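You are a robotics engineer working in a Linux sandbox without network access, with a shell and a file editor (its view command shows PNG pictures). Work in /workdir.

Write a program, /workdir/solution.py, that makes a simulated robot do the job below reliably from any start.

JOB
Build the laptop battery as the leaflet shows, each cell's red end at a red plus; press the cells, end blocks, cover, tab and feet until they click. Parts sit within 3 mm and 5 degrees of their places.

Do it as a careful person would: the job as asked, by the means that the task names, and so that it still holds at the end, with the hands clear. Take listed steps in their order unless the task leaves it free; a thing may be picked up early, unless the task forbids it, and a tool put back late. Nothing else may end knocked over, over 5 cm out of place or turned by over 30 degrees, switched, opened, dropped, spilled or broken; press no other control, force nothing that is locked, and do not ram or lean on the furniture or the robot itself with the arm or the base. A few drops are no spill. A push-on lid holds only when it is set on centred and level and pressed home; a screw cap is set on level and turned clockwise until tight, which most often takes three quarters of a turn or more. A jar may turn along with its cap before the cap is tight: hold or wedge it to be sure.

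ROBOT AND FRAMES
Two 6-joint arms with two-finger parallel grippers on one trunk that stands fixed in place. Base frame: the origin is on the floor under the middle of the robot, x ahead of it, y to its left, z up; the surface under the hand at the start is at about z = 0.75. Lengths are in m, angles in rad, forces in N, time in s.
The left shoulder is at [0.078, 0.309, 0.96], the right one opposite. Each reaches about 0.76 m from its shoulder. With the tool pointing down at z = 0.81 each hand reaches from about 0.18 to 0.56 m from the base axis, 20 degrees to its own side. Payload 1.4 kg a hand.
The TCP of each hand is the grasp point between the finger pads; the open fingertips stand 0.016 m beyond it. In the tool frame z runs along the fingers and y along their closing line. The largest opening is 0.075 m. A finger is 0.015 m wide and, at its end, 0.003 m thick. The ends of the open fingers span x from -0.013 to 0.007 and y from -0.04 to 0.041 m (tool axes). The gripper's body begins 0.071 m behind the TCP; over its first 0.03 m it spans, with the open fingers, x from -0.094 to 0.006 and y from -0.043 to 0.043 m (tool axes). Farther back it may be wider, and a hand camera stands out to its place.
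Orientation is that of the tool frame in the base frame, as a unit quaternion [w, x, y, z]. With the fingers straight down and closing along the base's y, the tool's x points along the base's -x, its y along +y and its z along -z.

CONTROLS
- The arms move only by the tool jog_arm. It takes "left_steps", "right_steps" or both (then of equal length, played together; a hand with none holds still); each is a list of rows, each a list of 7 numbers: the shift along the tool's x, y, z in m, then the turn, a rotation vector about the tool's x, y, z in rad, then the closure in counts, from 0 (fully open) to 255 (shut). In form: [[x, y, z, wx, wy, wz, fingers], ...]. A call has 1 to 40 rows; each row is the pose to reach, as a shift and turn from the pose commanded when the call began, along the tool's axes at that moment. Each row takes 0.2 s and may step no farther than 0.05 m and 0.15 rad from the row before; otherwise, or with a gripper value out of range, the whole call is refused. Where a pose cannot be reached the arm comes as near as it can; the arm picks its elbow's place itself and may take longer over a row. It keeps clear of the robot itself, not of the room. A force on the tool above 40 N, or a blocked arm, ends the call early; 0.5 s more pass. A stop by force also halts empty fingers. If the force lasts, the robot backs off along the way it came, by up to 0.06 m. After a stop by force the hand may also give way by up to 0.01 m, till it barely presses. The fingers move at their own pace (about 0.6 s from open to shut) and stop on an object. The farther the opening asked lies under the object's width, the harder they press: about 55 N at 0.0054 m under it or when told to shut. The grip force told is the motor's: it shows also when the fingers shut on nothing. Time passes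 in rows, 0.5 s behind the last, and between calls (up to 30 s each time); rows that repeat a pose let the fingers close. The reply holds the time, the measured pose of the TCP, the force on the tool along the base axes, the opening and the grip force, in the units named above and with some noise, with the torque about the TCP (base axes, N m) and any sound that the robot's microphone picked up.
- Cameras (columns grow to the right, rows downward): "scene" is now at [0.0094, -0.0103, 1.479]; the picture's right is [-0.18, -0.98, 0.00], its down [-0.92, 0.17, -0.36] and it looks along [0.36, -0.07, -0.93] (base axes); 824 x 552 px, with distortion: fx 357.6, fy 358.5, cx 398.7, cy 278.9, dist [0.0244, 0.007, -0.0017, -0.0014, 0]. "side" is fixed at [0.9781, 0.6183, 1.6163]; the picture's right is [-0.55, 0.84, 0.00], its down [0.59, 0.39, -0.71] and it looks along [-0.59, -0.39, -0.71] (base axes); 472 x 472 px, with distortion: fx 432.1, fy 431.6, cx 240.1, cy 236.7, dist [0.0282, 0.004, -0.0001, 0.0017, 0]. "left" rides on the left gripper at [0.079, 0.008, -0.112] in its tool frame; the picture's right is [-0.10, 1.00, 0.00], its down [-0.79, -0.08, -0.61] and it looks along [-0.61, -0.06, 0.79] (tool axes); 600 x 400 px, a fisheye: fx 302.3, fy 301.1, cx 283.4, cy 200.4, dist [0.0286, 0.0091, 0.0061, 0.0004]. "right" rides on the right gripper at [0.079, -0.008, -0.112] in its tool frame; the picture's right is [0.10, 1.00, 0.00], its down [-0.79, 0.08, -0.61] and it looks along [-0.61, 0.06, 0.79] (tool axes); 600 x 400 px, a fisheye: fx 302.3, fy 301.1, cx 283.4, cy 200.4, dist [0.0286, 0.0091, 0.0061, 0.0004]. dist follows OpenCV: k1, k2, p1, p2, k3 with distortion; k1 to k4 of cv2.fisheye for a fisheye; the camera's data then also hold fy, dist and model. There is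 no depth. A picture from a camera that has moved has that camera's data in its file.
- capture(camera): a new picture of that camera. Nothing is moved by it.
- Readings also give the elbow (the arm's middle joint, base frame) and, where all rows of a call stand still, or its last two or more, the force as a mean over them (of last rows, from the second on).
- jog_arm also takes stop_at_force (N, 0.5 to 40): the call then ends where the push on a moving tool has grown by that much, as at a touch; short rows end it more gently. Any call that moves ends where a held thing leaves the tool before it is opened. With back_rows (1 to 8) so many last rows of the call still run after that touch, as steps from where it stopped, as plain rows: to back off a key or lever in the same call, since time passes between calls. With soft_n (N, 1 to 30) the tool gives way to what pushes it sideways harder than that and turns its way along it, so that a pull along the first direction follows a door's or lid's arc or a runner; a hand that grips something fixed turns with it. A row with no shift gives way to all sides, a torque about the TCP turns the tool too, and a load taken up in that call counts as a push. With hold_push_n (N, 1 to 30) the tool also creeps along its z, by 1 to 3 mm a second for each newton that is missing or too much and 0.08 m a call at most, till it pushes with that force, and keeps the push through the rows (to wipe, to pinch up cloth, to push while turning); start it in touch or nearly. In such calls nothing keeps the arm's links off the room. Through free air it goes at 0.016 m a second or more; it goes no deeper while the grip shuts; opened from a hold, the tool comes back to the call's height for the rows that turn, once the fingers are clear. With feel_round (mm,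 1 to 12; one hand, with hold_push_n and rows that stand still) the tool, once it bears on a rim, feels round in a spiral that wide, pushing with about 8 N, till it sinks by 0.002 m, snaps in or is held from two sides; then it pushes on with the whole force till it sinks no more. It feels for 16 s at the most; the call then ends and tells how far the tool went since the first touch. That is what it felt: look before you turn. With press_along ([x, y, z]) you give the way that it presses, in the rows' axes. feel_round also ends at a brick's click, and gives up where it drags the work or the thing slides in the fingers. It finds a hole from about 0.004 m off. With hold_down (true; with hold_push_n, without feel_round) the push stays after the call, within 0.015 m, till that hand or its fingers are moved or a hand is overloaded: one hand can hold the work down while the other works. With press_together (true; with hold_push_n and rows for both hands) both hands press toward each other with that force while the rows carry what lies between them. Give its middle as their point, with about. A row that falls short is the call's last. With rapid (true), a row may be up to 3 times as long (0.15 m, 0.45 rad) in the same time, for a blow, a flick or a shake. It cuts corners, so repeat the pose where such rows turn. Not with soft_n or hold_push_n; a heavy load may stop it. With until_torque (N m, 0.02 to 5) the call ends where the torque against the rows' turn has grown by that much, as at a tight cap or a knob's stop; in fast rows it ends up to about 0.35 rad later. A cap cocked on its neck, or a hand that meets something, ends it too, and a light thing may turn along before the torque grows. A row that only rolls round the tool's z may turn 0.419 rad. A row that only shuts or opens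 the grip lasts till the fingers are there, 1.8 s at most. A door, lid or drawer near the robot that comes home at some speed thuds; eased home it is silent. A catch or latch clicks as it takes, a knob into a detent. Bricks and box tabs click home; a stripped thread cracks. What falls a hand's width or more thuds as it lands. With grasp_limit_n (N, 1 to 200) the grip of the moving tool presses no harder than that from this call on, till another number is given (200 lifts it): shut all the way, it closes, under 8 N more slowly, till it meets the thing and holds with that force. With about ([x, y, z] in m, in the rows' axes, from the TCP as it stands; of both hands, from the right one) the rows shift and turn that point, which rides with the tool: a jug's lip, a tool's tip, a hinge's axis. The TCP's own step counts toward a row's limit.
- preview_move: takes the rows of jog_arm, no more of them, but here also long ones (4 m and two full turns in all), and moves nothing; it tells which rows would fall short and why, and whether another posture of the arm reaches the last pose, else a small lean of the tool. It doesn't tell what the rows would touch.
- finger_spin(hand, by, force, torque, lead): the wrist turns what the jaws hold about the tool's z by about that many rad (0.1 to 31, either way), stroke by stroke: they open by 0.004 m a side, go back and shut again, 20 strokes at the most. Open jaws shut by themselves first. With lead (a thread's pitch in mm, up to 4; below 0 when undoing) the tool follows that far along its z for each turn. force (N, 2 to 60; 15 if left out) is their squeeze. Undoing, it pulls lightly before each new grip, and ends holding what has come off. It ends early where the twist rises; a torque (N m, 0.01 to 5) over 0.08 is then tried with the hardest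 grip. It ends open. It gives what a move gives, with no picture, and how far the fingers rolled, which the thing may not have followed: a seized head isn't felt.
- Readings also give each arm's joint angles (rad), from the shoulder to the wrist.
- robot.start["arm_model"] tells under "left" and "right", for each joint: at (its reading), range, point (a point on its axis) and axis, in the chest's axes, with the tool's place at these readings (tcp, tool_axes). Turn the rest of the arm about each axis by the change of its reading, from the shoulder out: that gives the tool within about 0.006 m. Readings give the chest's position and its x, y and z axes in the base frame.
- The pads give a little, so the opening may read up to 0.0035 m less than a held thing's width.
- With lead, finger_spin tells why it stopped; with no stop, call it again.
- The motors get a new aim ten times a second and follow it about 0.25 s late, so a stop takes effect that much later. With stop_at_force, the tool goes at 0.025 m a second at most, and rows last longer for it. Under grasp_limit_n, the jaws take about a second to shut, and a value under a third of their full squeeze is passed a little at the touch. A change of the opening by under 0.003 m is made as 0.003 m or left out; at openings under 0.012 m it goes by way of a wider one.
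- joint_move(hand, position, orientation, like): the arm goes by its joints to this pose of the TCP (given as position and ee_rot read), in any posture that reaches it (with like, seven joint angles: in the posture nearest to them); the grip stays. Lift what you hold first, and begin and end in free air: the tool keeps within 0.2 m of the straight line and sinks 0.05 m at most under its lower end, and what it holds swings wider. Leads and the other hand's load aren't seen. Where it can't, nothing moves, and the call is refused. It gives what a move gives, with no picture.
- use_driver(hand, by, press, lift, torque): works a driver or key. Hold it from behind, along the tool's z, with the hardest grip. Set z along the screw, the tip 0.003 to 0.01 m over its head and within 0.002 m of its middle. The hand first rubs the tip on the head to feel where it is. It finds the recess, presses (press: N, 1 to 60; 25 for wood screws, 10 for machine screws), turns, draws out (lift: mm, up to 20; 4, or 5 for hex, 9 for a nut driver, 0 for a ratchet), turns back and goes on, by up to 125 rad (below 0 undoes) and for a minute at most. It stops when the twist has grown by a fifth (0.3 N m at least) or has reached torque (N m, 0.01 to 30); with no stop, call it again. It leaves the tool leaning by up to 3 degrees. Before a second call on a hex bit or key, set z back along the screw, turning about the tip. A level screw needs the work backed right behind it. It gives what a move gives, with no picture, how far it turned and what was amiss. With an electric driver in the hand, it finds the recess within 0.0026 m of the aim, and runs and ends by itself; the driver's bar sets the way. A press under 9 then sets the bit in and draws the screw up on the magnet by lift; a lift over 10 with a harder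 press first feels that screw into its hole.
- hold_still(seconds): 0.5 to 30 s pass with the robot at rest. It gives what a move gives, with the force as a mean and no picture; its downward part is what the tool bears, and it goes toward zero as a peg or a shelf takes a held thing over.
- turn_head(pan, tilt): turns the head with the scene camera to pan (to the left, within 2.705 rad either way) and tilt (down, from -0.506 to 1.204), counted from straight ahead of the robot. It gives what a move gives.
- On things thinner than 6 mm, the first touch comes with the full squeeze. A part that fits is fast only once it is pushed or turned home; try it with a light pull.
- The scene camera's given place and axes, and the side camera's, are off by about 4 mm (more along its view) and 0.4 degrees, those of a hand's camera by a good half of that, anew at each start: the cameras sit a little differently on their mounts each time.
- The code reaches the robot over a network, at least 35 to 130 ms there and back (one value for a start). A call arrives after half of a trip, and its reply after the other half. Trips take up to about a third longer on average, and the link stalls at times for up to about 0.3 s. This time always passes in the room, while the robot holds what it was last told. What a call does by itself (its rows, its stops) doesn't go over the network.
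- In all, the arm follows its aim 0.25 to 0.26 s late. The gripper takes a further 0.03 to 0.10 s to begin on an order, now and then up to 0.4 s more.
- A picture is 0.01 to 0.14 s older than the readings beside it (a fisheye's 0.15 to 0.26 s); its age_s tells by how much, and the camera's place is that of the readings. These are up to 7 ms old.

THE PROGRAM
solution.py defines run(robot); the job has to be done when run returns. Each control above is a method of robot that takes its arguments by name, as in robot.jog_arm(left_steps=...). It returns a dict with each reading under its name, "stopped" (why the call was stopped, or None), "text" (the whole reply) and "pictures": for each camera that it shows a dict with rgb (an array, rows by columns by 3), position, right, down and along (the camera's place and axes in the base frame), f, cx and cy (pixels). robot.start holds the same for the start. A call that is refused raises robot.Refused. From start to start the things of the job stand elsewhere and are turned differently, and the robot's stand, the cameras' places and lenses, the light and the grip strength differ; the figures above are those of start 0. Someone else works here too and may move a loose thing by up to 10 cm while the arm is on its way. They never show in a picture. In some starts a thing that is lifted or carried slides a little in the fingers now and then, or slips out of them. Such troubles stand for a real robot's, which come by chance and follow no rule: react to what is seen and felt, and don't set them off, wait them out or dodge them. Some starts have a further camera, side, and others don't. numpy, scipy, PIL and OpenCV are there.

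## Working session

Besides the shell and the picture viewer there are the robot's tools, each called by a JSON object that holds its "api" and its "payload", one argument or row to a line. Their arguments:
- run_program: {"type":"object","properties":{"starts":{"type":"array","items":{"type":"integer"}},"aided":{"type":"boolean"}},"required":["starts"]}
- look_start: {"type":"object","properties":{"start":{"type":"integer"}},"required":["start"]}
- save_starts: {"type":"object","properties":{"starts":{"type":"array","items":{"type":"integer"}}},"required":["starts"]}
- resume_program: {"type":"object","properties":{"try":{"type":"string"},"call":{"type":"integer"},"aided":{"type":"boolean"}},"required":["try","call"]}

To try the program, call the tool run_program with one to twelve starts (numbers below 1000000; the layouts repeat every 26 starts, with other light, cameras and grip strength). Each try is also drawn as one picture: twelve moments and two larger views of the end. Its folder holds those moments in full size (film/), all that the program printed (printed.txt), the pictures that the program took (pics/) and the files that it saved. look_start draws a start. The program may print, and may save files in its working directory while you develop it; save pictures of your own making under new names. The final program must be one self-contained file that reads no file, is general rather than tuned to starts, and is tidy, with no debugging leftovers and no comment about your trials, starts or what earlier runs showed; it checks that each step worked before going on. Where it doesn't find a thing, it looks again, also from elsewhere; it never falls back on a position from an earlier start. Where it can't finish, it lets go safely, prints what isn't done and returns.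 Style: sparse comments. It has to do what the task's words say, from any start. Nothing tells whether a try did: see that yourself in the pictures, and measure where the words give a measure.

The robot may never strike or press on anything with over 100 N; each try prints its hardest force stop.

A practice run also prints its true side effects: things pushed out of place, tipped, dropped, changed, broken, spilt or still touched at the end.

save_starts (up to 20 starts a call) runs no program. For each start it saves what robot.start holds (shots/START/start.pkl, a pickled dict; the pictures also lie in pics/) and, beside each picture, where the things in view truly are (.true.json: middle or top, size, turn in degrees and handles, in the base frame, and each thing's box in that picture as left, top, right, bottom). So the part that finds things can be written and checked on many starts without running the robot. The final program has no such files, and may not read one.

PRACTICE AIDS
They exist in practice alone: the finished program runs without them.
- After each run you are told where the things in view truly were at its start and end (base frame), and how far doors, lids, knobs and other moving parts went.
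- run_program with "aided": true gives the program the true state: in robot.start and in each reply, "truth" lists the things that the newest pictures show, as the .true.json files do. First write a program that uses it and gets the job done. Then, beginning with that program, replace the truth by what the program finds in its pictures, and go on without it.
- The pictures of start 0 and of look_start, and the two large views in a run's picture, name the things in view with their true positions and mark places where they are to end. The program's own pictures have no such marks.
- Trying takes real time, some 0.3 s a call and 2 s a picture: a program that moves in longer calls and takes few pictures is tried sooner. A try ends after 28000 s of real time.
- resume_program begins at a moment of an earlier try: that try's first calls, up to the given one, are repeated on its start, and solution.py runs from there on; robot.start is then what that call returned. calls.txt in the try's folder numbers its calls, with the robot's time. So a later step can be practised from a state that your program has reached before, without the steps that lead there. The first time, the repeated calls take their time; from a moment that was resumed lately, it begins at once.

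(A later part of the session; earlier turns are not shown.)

```bash
cd /workdir && ls && wc -l src/*.py
```

```text
dev
pics
runs
shots
solution.py
src
start0
tmp
   72 src/10_math.py
   61 src/20_kin.py
   86 src/30_solid.py
  177 src/40_world.py
  172 src/50_vision.py
  225 src/55_find.py
  304 src/60_arm.py
  236 src/70_plan.py
  224 src/80_scene.py
  263 src/90_job.py
 1820 total
```

```bash
cd /workdir && cat src/90_job.py
```

```text
# ---------------------------------------------------------------- the job

GRIP_FORCE, PRESS_FORCES = 40, (14, 20, 26, 31, 36)
PRESS_POINT, PRESS_OPENING = np.array([5.8, 0, 15.5]), 6.0
SHELL_HANDLES = np.array([(100 * s, 29.5 * t, 4) for s, t in SIDES] + [(134.2, 0, 4), (-134.2, 0, 4)])
SHELL_NORMALS = np.array([t * EY for _, t in SIDES] + [EX, -EX])


class Job:
    """Fills the seats in the leaflet's order."""

    def __init__(self, robot):
        self.robot, self.scene, self.planner, self.last_move = robot, Scene(robot), None, None

    @property
    def clicked(self):
        return any("snap" in sound or "click" in sound for arm in self.scene.arms for sound in arm.heard)

    def forget_sounds(self):
        for arm in self.scene.arms:
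            arm.heard.clear()

    def check_hold(self, arm, view, covs):
        """Measures how the part lies in the fingers; a wider covariance wins only if it fits clearly better."""
        turn, believed, least = np.kron(np.eye(2), arm.tool[:3, :3]), arm.tool @ arm.hold, 0.2
        for cov in (turn @ cov @ turn.T for cov in covs):
            fit = align(view, arm.load.model, believed, cov, self.scene.fixed + self.scene.loose(), 2.0)
            note("hold", f"{fit.score:.2f}/{fit.count}", turn.T @ offset(fit.T, believed), arm.width)
            if fit.score > least and plausible(offset(fit.T, believed), cov):
                arm.hold, least = inv(arm.tool) @ fit.T, fit.score + 0.08

    def pick(self, part, move):
        scene, arm, planned = self.scene, move.arm, part.T
        arm.opening = min(move.width + move.gap, OPEN)
        scene.reach(arm, pose(22 * way_out(move.take)) @ move.take)
        part.missed = not scene.refine(part, scene.look(arm), spread((1.5, 1.5, 0.3), (0.7, 0.7, 2))) and not part.missed
        if part.missed:
            raise Trouble(f"the {part.kind.name} is not under the fingers")
        take = part.T @ inv(planned) @ move.take
        arm.land(take)
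        arm.grip(0, grasp_limit_n=GRIP_FORCE)
        note("width", arm.width, move.width)
        if abs(arm.width + PAD_GIVE - move.width) > 1.8:
            arm.grip(min(max(move.width, arm.width) + move.gap, OPEN))
            arm.back_off()
            raise Trouble(f"the grasp of the {part.kind.name} failed")
        scene.parts.remove(part)
        arm.load, arm.hold, self.last_move = part, move.hold, move
        view = scene.look(arm)
        arm.hold = nudged(move.hold, offset(inv(arm.tool) @ part.T, inv(take) @ part.T) * (1, 0, 1, 0, 1, 0))
        self.check_hold(arm, view, [spread((0.8, 0.4, 0.5), (0.5, 1.5, 0.5))])
        arm.back_off()

    def bring(self, arm, target):
        """Carries the part to above the target and makes sure that it is still held, and how."""
        self.scene.reach(arm, raised(target @ inv(arm.hold), 22))
        if abs(arm.width + PAD_GIVE - self.last_move.width) > 4:
            raise Trouble(f"the {arm.load.kind.name} has slipped out")
        view = self.scene.look(arm)
        if arm.load.kind is not FOOT:  # grey on grey shows too little
            self.check_hold(arm, view, [spread((0.5, 0.3, 0.4), (0.4, 1.5, 0.4)), spread((3, 0.3, 3), (0.5, 4, 0.5))])
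        return view

    def let_go(self, arm, gap):
        part = arm.load
        part.T, part.charts = arm.tool @ arm.hold, []
        arm.send([arm.q])
        arm.load = None
        self.scene.parts.append(part)
        arm.grip(min(arm.width + PAD_GIVE + gap, OPEN))
        arm.back_off()

    def set_down(self, arm, target):
        self.bring(arm, target)
        T = target @ inv(arm.hold)
        arm.bear([(raised(T, 6), np.zeros(3), 3), (T, -EZ, 3), (T, -EZ, 1)], arm.hold[:3, 3])
        note("set down", offset(arm.tool, T))
        self.let_go(arm, PICK_GAP)

    def ease_in(self, arm, seat, target, signs):
        """Comes down beside the seat with the leading edge low, drags that edge against the far rim, and levels."""
        size, axes = seat.kind.size, self.scene.battery.T[:3, :2]
        sole, T = target[:3, 3] - EZ * size[2] / 2, target @ inv(arm.hold)

        def tool_at(shift, height):
            slope = axes @ (np.sign(shift) * np.clip(seat.dip / size[:2], -8 * DEG, 8 * DEG))
            return pose(sole + axes @ shift + EZ * (height - sole[2]), np.cross(slope, EZ)) @ pose(-sole) @ T

        shift, legs = signs * np.sum([slide for slide, _ in seat.slides], 0), []
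        arm.go(tool_at(shift, seat.slides[0][1] + 13), 10, rest=0)
        for slide, height in seat.slides:
            legs += [(tool_at(shift, height), -0.5 * EZ, 2 if legs else 4), (tool_at(shift, height), -EZ, 1)]
            moved_on = pose(-axes @ (signs * slide)) @ tool_at(shift, height)
            drag = -seat.drag * axes @ unit(np.sign(signs * slide))
            legs += [(moved_on, drag - 1.2 * EZ, 4), (moved_on, drag - 1.2 * EZ, 1)]
            shift = shift - signs * slide
        arm.bear(legs + [(T, 0.4 * drag - 1.5 * EZ * (seat.proud < 2), 3), (T, np.zeros(3), 2)], apply(inv(T), sole))
        miss = offset(arm.tool @ arm.hold, target)
        note("eased in", signs, miss, arm.heard)
        return self.clicked or bool(np.all(np.abs(miss[:2]) < np.add(seat.slack, 0.5)) and miss[2] < (1.7 if seat.clicks else 2.5))

    def insert(self, arm, seat, target):
        """Eases the part into its seat, from another side whenever it is left riding on a rim."""
        scene = self.scene
        self.forget_sounds()
        for signs in seat.signs:
            if scene.shell_astray(self.bring(arm, scene.battery.T @ target), arm.held_solids) is not None:
                break
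            went_in = self.ease_in(arm, seat, scene.battery.T @ target, np.array(signs))
            scene.battery.cov = scene.battery.cov + sliding(0.6, 0.2)
            if went_in:
                return self.let_go(arm, 9 if seat.clicks else 3.2)
            arm.back_off(15)
        raise Trouble(f"the {seat.name} does not go in")

    def press(self, part):
        """Presses the middle of the part with the fingertips, harder each time, until it clicks."""
        top = part.place + EZ * part.kind.size[2] / 2
        arm, T = self.scene.aim(top, PRESS_POINT, lean=10)
        arm.opening = PRESS_OPENING
        self.scene.reach(arm, raised(T, 16))
        arm.bear([(raised(T, 4), np.zeros(3), 3), (T, -3 * EZ, 3)], PRESS_POINT)
        note("touch", offset(arm.tool, T))
        T = arm.tool
        with contextlib.suppress(Trouble):
            for force in PRESS_FORCES:
                if not self.clicked:
                    arm.bear([(T, -force * EZ, 5), (T, -force * EZ, 2), (T, -2 * EZ, 2)], PRESS_POINT)
                    note("press", force, offset(arm.tool, T), arm.heard)
                    T = raised(T, min(offset(arm.tool, T)[2], 0))
            arm.back_off()
        arm.regain_step()

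    def push(self, place, shift):
        """Pushes at a place on the side of something with the shut fingertips."""
        arm, T = self.scene.aim(place, FINGER_TIP * EZ)
        points, way = apply(T, HAND_POINTS) - place, unit(shift)
        T = pose(-way * np.max(points[points[:, 2] < 10] @ way) - EZ * points[:, 2].min()) @ T
        arm.opening = 0
        self.scene.reach(arm, pose(-5 * way) @ T)
        arm.follow([(arm.joints_for(pose(shift) @ T), 2.5)], rest=1)
        arm.follow([(arm.joints_for(pose(-5 * way) @ arm.tool), 5)], rest=0)
        arm.back_off()

    def look_at_seat(self, seat):
        """A view of the seat. A shell that has been lifted onto a bracket is first pushed back in."""
        scene = self.scene
        for overshoot in (3, 4, 5, 7, 9, 11):
            view = scene.look_at(apply(scene.battery.T, seat.T[:3, 3]), PRESS_POINT + 35 * EZ, (0,), 10)
            astray = scene.shell_astray(view)
            if astray is None:
                return view
            shifts = np.sum((apply(astray, SHELL_HANDLES) - apply(scene.battery.T, SHELL_HANDLES)) * (SHELL_NORMALS @ astray[:3, :3].T), 1)
            i = shifts.argmax()
            note("push shell", i, shifts[i])
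            self.push(apply(astray, SHELL_HANDLES[i]), -(shifts[i] + overshoot) * scene.battery.T[:3, :3] @ SHELL_NORMALS[i])
            scene.battery.cov = sliding(1, 0.4)
        raise Trouble("the shell is out of its brackets")

    def lies_in(self, part, seat, height):
        """Looks whether the part lies in its seat, at most so high above its place."""
        scene, believed = self.scene, part.T
        view = self.look_at_seat(seat)
        place = min((scene.battery.T @ T for T in seat.ways), key=lambda T: norm(T[:3, 0] - believed[:3, 0]))
        part.T = raised(place, height / 2)
        if not scene.refine(part, view, seat.doubt):
            part.T = believed
            return False
        miss = offset(part.T, place)
        note("in seat", miss)
        most_turn = (np.inf, 2.8, 6) if seat.kind is CELL else 8 if height else 4
        return bool(np.all(np.abs(miss[:2]) < seat.slack) and miss[2] < height + 2 and np.all(np.abs(miss[3:]) / DEG < most_turn))

    def plan(self, seat, part):
        """The part to use and its next move, planned from a close look."""
        scene = self.scene
        if not scene.count(seat.kind):
            scene.search(seat.kind)
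        self.planner = planner = Planner(scene, seat)
        if part not in scene.parts:
            part = min((other for other in scene.parts if other.kind is seat.kind), key=planner.ease)
        scene.inspect(part)
        move = planner.move(part)
        if not move:
            part.detours += 1
            raise Trouble(f"there is no way to grasp the {seat.kind.name}")
        note("plan", move.arm.side, move.cost, move.final, "take", move.take, "leave", move.leave)
        return part, move

    def fetch(self, seat):
        """Carries a part to its seat, with as many changes of grasp as that takes."""
        part = None
        while True:
            part, move = self.plan(seat, part)
            target, battery = move.leave @ move.hold, self.scene.battery.T
            self.pick(part, move)
            if move.final:
                self.insert(move.arm, seat, inv(battery) @ target)
                return part
            part.detours += 1
            self.set_down(move.arm, target)

    def settle(self, part, seat):
        """Presses the part home if it has to click, and tells whether it is seated."""
        if not seat.clicks:
            return self.lies_in(part, seat, 0)
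        if not self.clicked and self.lies_in(part, seat, seat.proud):
            self.press(part)
        return self.clicked

    def fill(self, seat, attempt):
        scene = self.scene
        part = next((part for part in scene.parts if part.kind is seat.kind and norm(part.place - seat.T[:3, 3]) < 14), None)
        if attempt and not part:
            self.look_at_seat(seat)
        if not (part and self.settle(part, seat)):
            part = self.fetch(seat)
            if not self.settle(part, seat):
                raise Trouble(f"the {seat.name} is not seated")
        scene.parts.remove(part)
        scene.wanted.remove(seat.kind)
        scene.battery.model = scene.battery.model + moved(seat.kind.solids, seat.T)
        self.forget_sounds()

    def recover(self):
        """Brings the arms back under control and puts down whatever they hold."""
        for arm in self.scene.arms:
            if not arm.parked:
                arm.regain_step()
            if arm.load and abs(arm.width + PAD_GIVE - self.last_move.width) > 4:
                arm.load = None
            if arm.load:
                self.set_down(arm, self.planner.aside(arm.load, self.last_move) @ arm.hold)

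    def persist(self, step, arguments):
        """Tries the step with each argument in turn until it works."""
        for argument in arguments:
            try:
                self.recover()
                step(argument)
                return True
            except (Trouble, self.robot.Refused) as trouble:
                print(f"Trouble: {trouble}")
                note("TROUBLE", trouble)
        return False

    def build(self):
        """Returns the seats that stay empty."""
        if not self.persist(self.scene.get_bearings, (0.0, -0.3, 0.3)):
            return SEATS
        for i, seat in enumerate(SEATS):
            if skip(self, seat): continue  # dbg
            note("=====", seat.name)
            if not self.persist(functools.partial(self.fill, seat), range(10)):
                return SEATS[i:]
        return []


def run(robot):
    job = Job(robot)
    empty = job.build()
    job.persist(job.scene.park, [None] * 3)
    print("Not done: " + ", ".join(seat.name for seat in empty) if empty else "The battery is built.")
```

```bash
cd /workdir && cat src/10_math.py src/20_kin.py src/30_solid.py src/40_world.py
```

```text
"""Builds the laptop battery of the leaflet with two arms.

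Lengths are in mm. The work frame has its origin on the mat under the middle of the
shell: x runs along the shell toward the blue block, y away from the robot, z up.
"""
import contextlib
import copy
import functools
import itertools

import cv2
import numpy as np
from scipy import ndimage
from scipy.spatial import ConvexHull
from scipy.spatial.transform import Rotation

DEG = np.pi / 180
EX, EY, EZ = np.eye(3)


# ---------------------------------------------------------------- poses

def pose(shift=(0, 0, 0), turn=None):
    """A 4x4 pose from a shift and a rotation vector or matrix."""
    T = np.eye(4)
    T[:3, 3] = shift
    if turn is not None:
        T[:3, :3] = turn if np.ndim(turn) == 2 else cv2.Rodrigues(np.array(turn, float))[0]
    return T


def turned(axis, angle):
    return pose(turn=np.asarray(axis) * angle)


def raised(T, height):
    return pose((0, 0, height)) @ T


def inv(T):
    return np.linalg.inv(T)


def apply(T, points):
    return np.asarray(points, float) @ T[:3, :3].T + T[:3, 3]


def unit(v):
    return v / np.maximum(np.linalg.norm(v, axis=-1, keepdims=True), 1e-9)


def norm(v):
    return np.linalg.norm(v, axis=-1)


def nudged(T, step):
    """T shifted and turned about its own origin, both along the outer axes."""
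    return pose(T[:3, 3] + step[:3], pose(turn=step[3:])[:3, :3] @ T[:3, :3])


def offset(A, B):
    """The step for which nudged(B, step) is A."""
    return np.r_[A[:3, 3] - B[:3, 3], Rotation.from_matrix(A[:3, :3] @ B[:3, :3].T).as_rotvec()]


def spread(shift, turn_deg):
    """The covariance of a step with these standard deviations."""
    return np.diag(np.r_[np.ones(3) * shift, np.full(3, DEG) * turn_deg] ** 2)


def plausible(step, cov):
    return step @ np.linalg.solve(cov, step) < 25
# ---------------------------------------------------------------- kinematics

UPPER_ARM, FOREARM, FOREARM_BEND, WRIST_LINK = 264.0, np.hypot(60, 245), np.arctan2(60, 245), 74.0
WRIST_TO_TCP = np.array([44.0, 0, 166.2])
HAND_BALLS, BALL_RADII = np.array([(-41, 0, -62), (-24, 0, -16), (88, 0, -117)]), np.array([82, 63, 26])
JOINT_LOW = np.array([-2.5, -1.535, 0.30, -1.535, -1.535, -2.059])
JOINT_HIGH = np.array([2.5, 2.059, 3.054, 1.535, 1.535, 2.059])


class Chain:
    """One arm's kinematics in the base frame; the left arm's joints are mirrored onto the right's."""

    def __init__(self, side):
        self.sign = 1 if side == "right" else -1
        self.root = np.array([60.0, -300.0 * self.sign, 960.0])

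    def joints(self, reading):
        a, s = reading, self.sign
        return np.array([s * a[0], a[1], a[3], a[4], s * (a[5] - np.pi / 2), s * a[6]])

    def frames(self, q):
        links = (self.root, (20, 0, 0), (0, 0, UPPER_ARM), (-60, 0, 245), (0, 0, WRIST_LINK), (0, 0, 0))
        T, points, axes = np.eye(4), [], []
        for link, axis, angle in zip(links, (EZ, EY, EY, EY, EX, EZ), q):
            T = T @ pose(link, axis * angle)
            points.append(T[:3, 3])
            axes.append(T[:3, :3] @ axis)
        return T @ pose(WRIST_TO_TCP), np.array(points), np.array(axes)

    def forward(self, q):
        return self.frames(q)[0]

    def jacobian(self, q):
        T, points, axes = self.frames(q)
        return np.vstack([np.cross(axes, T[:3, 3] - points).T, axes.T])

    def room(self, T):
        """How far the hand stays from the robot's platform and shoulder, for one pose or a stack of them."""
        x, y, z = np.moveaxis(HAND_BALLS @ np.swapaxes(T[..., :3, :3], -1, -2) + T[..., None, :3, 3], -1, 0)
        platform = np.stack([x - 153, np.abs(y) - 423, z - 842], -1)
        shoulder = np.stack([np.hypot(x - self.root[0], y - self.root[1]) - 51, z - 980], -1)
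        return np.min(np.minimum(norm(np.maximum(platform, 0)), norm(np.maximum(shoulder, 0))) - BALL_RADII, -1)

    def inverse(self, T):
        """Joint angles for one pose or a stack of them; NaN where the arm is too short."""
        R = T[..., :3, :3]
        wrist = T[..., :3, 3] - R @ WRIST_TO_TCP - self.root
        q1 = np.arctan2(wrist[..., 1], wrist[..., 0])
        c, s = np.cos(q1)[..., None], np.sin(q1)[..., None]
        ahead, aside = c * R[..., 0, :] + s * R[..., 1, :], c * R[..., 1, :] - s * R[..., 0, :]
        pitch = np.arctan2(ahead[..., 2], R[..., 2, 2]) % (2 * np.pi)
        out = np.hypot(wrist[..., 0], wrist[..., 1]) - 20 - WRIST_LINK * np.sin(pitch)
        up = wrist[..., 2] - WRIST_LINK * np.cos(pitch)
        cosine = (out ** 2 + up ** 2 - UPPER_ARM ** 2 - FOREARM ** 2) / (2 * UPPER_ARM * FOREARM)
        bend = np.arccos(np.where(np.abs(cosine) <= 1, cosine, np.nan))
        q2 = np.arctan2(out, up) - np.arctan2(FOREARM * np.sin(bend), UPPER_ARM + FOREARM * np.cos(bend))
        q3 = bend + FOREARM_BEND
        q5 = -np.arcsin(np.clip(aside[..., 2], -1, 1))
        return np.stack([q1, q2, q3, pitch - q2 - q3, q5, np.arctan2(aside[..., 0], aside[..., 1])], -1)


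# ---------------------------------------------------------------- solids

class Solid:
    """A coloured convex body, used both to predict pictures and to keep clear of things."""

    def __init__(self, corners, colour):
        self.corners, self.colour = np.array(corners, float), colour
        hull = ConvexHull(self.corners)
        _, first, face = np.unique(hull.equations.round(4) + 0.0, axis=0, return_index=True, return_inverse=True)
        self.normals, self.offsets = hull.equations[first, :3], hull.equations[first, 3]
        self.edges = np.array([[*np.delete(simplex, k), face[i], face[j]]
                               for i, simplex in enumerate(hull.simplices)
                               for k, j in enumerate(hull.neighbors[i]) if face[i] < face[j]])
        self.sharp = np.sum(self.normals[self.edges[:, 2]] * self.normals[self.edges[:, 3]], 1) < 0.5
        self.middle = self.corners.mean(0)
        self.radius = norm(self.corners - self.middle).max()

    def moved(self, T):
        new = copy.copy(self)
        new.corners, new.middle = apply(T, self.corners), apply(T, self.middle)
        new.normals = self.normals @ T[:3, :3].T
        new.offsets = self.offsets - new.normals @ T[:3, 3]
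        return new

    def distance(self, points):
        return (self.normals @ points.T + self.offsets[:, None]).max(0)

    def edges_from(self, eye):
        front = (self.normals @ eye + self.offsets > 0)[self.edges[:, 2:]]
        return self.corners[self.edges[(front[:, 0] != front[:, 1]) | (front[:, 0] & self.sharp), :2]]


def box(x, y, z, colour=None):
    return Solid(list(itertools.product(x, y, z)), colour)


def both(half, middle=0.0):
    return middle - half, middle + half


def rounded_box(x, y, z, cut, colour):
    ring = [*itertools.product(both(x), both(y - cut)), *itertools.product(both(x - cut), both(y))]
    return Solid([(*p, h) for p in ring for h in z], colour)


def rod(x, radius, colour):
    angles = np.arange(24) * np.pi / 12
    return Solid([(end, radius * np.cos(a), radius * np.sin(a)) for end in x for a in angles], colour)


def moved(solids, T):
    return [solid.moved(T) for solid in solids]


def shade(normals):
    return 0.5 + 0.5 * np.maximum(normals[..., 2:], -0.2)


def cast(solids, eye, rays):
    """Depth, shaded colour (NaN where unknown) and index of the first solid on each ray."""
    depth, colour, index = np.full(len(rays), np.inf), np.full((len(rays), 3), np.nan), np.full(len(rays), -1)
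    for i, solid in enumerate(solids):
        toward = solid.middle - eye
        near = np.flatnonzero(toward @ toward - (rays @ toward) ** 2 < solid.radius ** 2)
        if not len(near):
            continue
        slope = solid.normals @ rays[near].T + 1e-12
        reach = -(solid.normals @ eye + solid.offsets)[:, None] / slope
        entries = np.where(slope < 0, reach, -np.inf)
        enter = entries.max(0)
        hit = (enter > 0) & (enter < np.where(slope > 0, reach, np.inf).min(0)) & (enter < depth[near])
        depth[near[hit]], index[near[hit]] = enter[hit], i
        light = shade(solid.normals[entries[:, hit].argmax(0)])
        colour[near[hit]] = np.nan if solid.colour is None else light * solid.colour
    return depth, colour, index


def clearance(points, solids, enough=30.0):
    """The least distance of the points from the solids, negative inside, at most `enough`."""
    low, high = points.min(0), points.max(0)
    for solid in solids:
        if np.all(solid.corners.min(0) < high + max(enough, 0)) and np.all(solid.corners.max(0) > low - max(enough, 0)):
            enough = min(enough, solid.distance(points).min())
    return enough


# ---------------------------------------------------------------- the bench and the kit

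MAT, BROWN, WOOD, PINK = (98, 128, 154), (90, 65, 35), (150, 135, 100), (175, 145, 150)
DARK, SLATE, GREY, METAL, CREAM = (42, 42, 42), (70, 70, 73), (156, 155, 158), (150, 145, 135), (228, 222, 212)
RED, MAROON, ORANGE, YELLOW = (195, 60, 52), (156, 68, 66), (224, 113, 66), (232, 198, 70)
GREEN, BLUE, GOLD = (88, 168, 96), (70, 110, 180), (135, 130, 140)
MAT_HEIGHT, TABLE, FLOOR = 760.0, -10.0, 3.0
MAT_X, MAT_Y, TABLE_RIGHT, TABLE_FRONT = (-320.0, 320.0), (-145.0, 65.0), 417.6, -184.7
SHELL_HALF = np.array([134.2, 29.5])
BAYS = [(x, y) for y in (17.3, -17.3) for x in (-69.0, 0.0, 69.0)]
RAILS = list(itertools.product((-182.3, -278.45), (-97.8, -39.9, 18)))
COVER_HEIGHT, COVER_RAISE = 13.15, 10.8
CLIPS = [(-82.3, 0.0, 8.8, 13.75), (82.3, 0.0, 8.8, 13.75), (0.0, 13.1, 13.8, 7.7)]
SIDES = list(itertools.product((1, -1), repeat=2))


def decal(x, y, z, colour):
    return box(x, y, (z, z + 0.1), colour)


def bench_solids():
    on_mat = pose((0, np.mean(MAT_Y), 0))
    solids = [box((-900, TABLE_RIGHT), (TABLE_FRONT, 600), (-40, TABLE), WOOD)]
    solids += [rounded_box(320, 105, z, 1.5, colour).moved(on_mat) for z, colour in (((TABLE, -0.5), BROWN), ((-0.5, 0), MAT))]
    for s, t in SIDES:
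        solids += [box((s * 135.7, s * 141), (t * 13.9, t * 36.2), (0, 5.9), CREAM),
                   box((s * 118.7, s * 135.7), (t * 31, t * 36.2), (0, 5.9), CREAM)]
    for (x, y), s in itertools.product(RAILS, (-8.1, 8.1)):
        solids.append(box(both(22, x), both(1.85, y + s), (0, 2.45), PINK))
    return solids


LEAFLET = Solid([(-350, -24, TABLE), (-418, 175, TABLE), (-800, -185, TABLE), (-860, 30, TABLE),
                 (-400, 110, 260), (-425, 175, 260), (-840, -40, 260), (-860, 30, 260)], None)
LAPTOPS = [box((-410, -48), (93, 600), (TABLE, 22)), box((-60, 335), (98, 600), (TABLE, 18)), box((10, 140), (190, 600), (0, 90))]
PAPER = box((-70, TABLE_RIGHT), (77, 600), (-20, TABLE + 0.2))
CLUTTER = LAPTOPS + [LEAFLET, PAPER]
PLATFORM = box((-75, 156), both(410), (860, 895))


def shell_solids():
    solids = [box(both(134.2), both(29.5), (0, FLOOR), SLATE)]
    for s in (1, -1):
        solids += [box(both(134.2), (s * 26.8, s * 29.5), (FLOOR, 10.5), SLATE),
                   box((s * 130.7, s * 134.2), both(26.8), (FLOOR, 10.5), SLATE),
                   box((s * 125.9, s * 130.8), both(26.5), (FLOOR, 14), SLATE),
                   box(both(103.5), (s * 5.1, s * 7.75), (FLOOR, 10.9), SLATE),
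                   box(both(1.45, s * 103.5), both(7.9), (FLOOR, 10.9), SLATE),
                   box((-124.1, -106.5), (s * 15.5, s * 18.2), (FLOOR, 9.5), SLATE),
                   box((106.5, 124.1), (s * 18.5, s * 21.2), (FLOOR, 9.5), SLATE)]
        solids += [box(both(1.45, x), (s * 7.9, s * 23.4), (FLOOR, 13), METAL) for x in (-103.5, -34.5, 34.5, 103.5)]
    solids += [box(both(1.55, x), both(5.1), (FLOOR, 10.9), SLATE) for x in (-92.15, 32.1, 50.85, 85.15)]
    for x, y in BAYS:
        solids += [decal(both(5.1, x + 24), both(1.3, y), FLOOR, RED), decal(both(1.3, x + 24), both(5.1, y), FLOOR, RED),
                   decal(both(5.1, x - 24), both(1.3, y), FLOOR, CREAM)]
    return solids


def cover_solids():
    top = COVER_HEIGHT / 2
    solids = [box(x, both(29.5), both(top), SLATE) for x in ((-134.3, -120.3), (-111.2, 107.95), (123.6, 134.3))]
    solids.append(decal(both(55.4), (-25.2, -2.75), top, CREAM))
    for s in (1, -1):
        solids += [box((-120.3, -111.2), (s * 10.65, s * 29.5), both(top), SLATE),
                   box((107.95, 123.6), (s * 14.8, s * 29.5), both(top), SLATE)]
    for (s, t), (x, y, a, b) in itertools.product(SIDES, CLIPS):
        solids += [box((x + s * a, x + s * (a + 1.6)), (y + t * (b - 3.75), y + t * (b + 1.6)), (top, top + 1.9), (75, 75, 82)),
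                   box((x + s * (a - 3.75), x + s * a), (y + t * b, y + t * (b + 1.6)), (top, top + 1.9), (75, 75, 82))]
    return solids


def cuboid(size, colour=None):
    return box(*(both(side / 2) for side in size), colour)


class Kind:
    """What one sort of part looks like, in a frame at its middle that is the work frame's once it is seated.

    Its marks tell its top from its underside.
    """

    def __init__(self, name, size, colour, marks=(), solids=None):
        self.name, self.size, self.colour, self.marks = name, np.array(size, float), np.array(colour, float), list(marks)
        self.hull = rod(both(size[0] / 2), size[1] / 2, colour) if name == "cell" else cuboid(size, colour)
        self.solids = self.marks + (solids or [self.hull])
        self.sample_skin(400)

    def sample_skin(self, count):
        """Spreads points over the surface, each with its normal, colour and area."""
        sides = np.vstack([np.eye(3), -np.eye(3)])
        areas = np.tile(self.size.prod() / self.size, 2)
        outward = np.repeat(sides, np.round(count * areas / areas.sum()).astype(int), 0)
        scatter = np.outer(np.arange(len(outward)), (0.8191725, 0.6710436, 0.5497005)) % 1 - 0.5
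        starts = np.where(outward == 0, scatter * self.size, outward * (self.size / 2 + 2))
        hits = [cast(self.solids, start, -side[None]) for start, side in zip(starts, outward)]
        depth, index = np.array([hit[0][0] for hit in hits]), np.array([hit[2][0] for hit in hits])
        starts, outward, depth, index = (values[index >= 0] for values in (starts, outward, depth, index))
        self.points = starts - depth[:, None] * outward
        self.normals = self.hull.normals[np.argmax(self.points @ self.hull.normals.T + self.hull.offsets, 1)]
        self.colours = np.array([self.solids[i].colour for i in index], np.float32)
        self.marked = index < len(self.marks)
        self.areas = areas.sum() / count / np.abs(self.normals).sum(1)


CELL = Kind("cell", (65, 18, 18), GREEN, solids=[rod((-32.5, 22.5), 9, GREEN), rod((22.5, 32.5), 9, RED)])
GAUGE = Kind("gauge", (20, 30, 15), CREAM, [decal(both(3), both(1.5, y), 7.5, GREEN) for y in (-7.5, -2.5, 2.5, 7.5)])
BLOCK = Kind("block", (20, 36, 15), BLUE, [decal(both(6), both(1, 4 * k), 7.5, GOLD) for k in range(-3, 4)])
BOARD = Kind("board", (120, 9, 18), MAROON, [decal(both(7, x), both(2.5), 9, SLATE) for x in (-45, -15, 15, 45)],
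             [cuboid((120, 9, 18), MAROON)] + [box(both(8, x), both(4.6), both(4), SLATE) for x in (-45, -15, 15, 45)])
CUTOUT = Kind("cutout", (30, 9, 18), YELLOW, [box(both(4), both(4.6), (3, 9.1), METAL)],
              [cuboid((30, 9, 18), YELLOW), box(both(4), both(4.6), both(3), METAL)])
COVER = Kind("cover", (268.6, 59, COVER_HEIGHT), SLATE, solids=cover_solids())
FOOT = Kind("foot", (16, 26, 11), GREY)
TAB = Kind("tab", (26, 14, 10), ORANGE)

FINGER_TIP = 15.8
FINGER_RINGS = [[(5.8, 0.1, 15.5), (5.8, 2.75, 15.5), (-6.2, 0.1, 16.1), (-6.2, 2.75, 16.1)],
                [(5.8, 0.1, -10.7), (5.8, 7.35, -10.7), (-26.8, 0.45, -10.7), (-26.8, 7.35, -10.7)],
                [(5.8, 4.0, -53.0), (5.8, 24.8, -53.0), (-59.1, 1.3, -53.0), (-59.1, 24.8, -53.0)]]
FINGERS = {s: [Solid(np.array(a + b) * (1, s, 1), DARK) for a, b in zip(FINGER_RINGS, FINGER_RINGS[1:])] for s in (1, -1)}


def finger_solids(width):
    return [solid.moved(pose((0, s * width / 2, 0))) for s in (1, -1) for solid in FINGERS[s]]


def hand_solids(width):
    """Fingers, gripper body, motor, and camera."""
    return finger_solids(width) + [box((-94, 7), both(max(45, width / 2 + 26)), (-100, -68)),
                                   box((-76, -12), both(32), (-200, -100)), box((58, 104), both(27), (-142, -98))]


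def hand_points():
    """Points along the edges of the shut hand, and the side to which each moves as it opens."""
    points, sides = [], []
    for solid, side, pitch in zip(hand_solids(0), (1, 1, -1, -1, 0, 0, 0), (3.5, 18, 3.5, 18, 14, 60, 16)):
        for a, b in solid.corners[solid.edges[solid.sharp, :2]]:
            line = np.linspace(a, b, 2 + int(norm(b - a) / pitch))
            points, sides = points + list(line), sides + [side] * len(line)
    points, first = np.unique(points, axis=0, return_index=True)
    return points, np.array(sides)[first]


HAND_POINTS, HAND_SIDES = hand_points()


def hand_outline(width):
    return HAND_POINTS + np.multiply.outer(width, HAND_SIDES / 2)[..., None] * EY


class Body:
    """Something rigid on the bench: its pose T and the covariance of that pose."""

    def __init__(self, model, T, cov):
        self.model, self.T, self.cov = model, T, cov

    @property
    def solids(self):
        return moved(self.model, self.T)


class Part(Body):
    """A loose part, with the close-up charts that show it where it now lies."""

    def __init__(self, kind, T):
        super().__init__(kind.solids, T, None)
        self.kind, self.charts, self.detours, self.missed = kind, [], 0, False

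    @property
    def place(self):
        return self.T[:3, 3]

    @property
    def hull(self):
        return self.kind.hull.moved(self.T)
```

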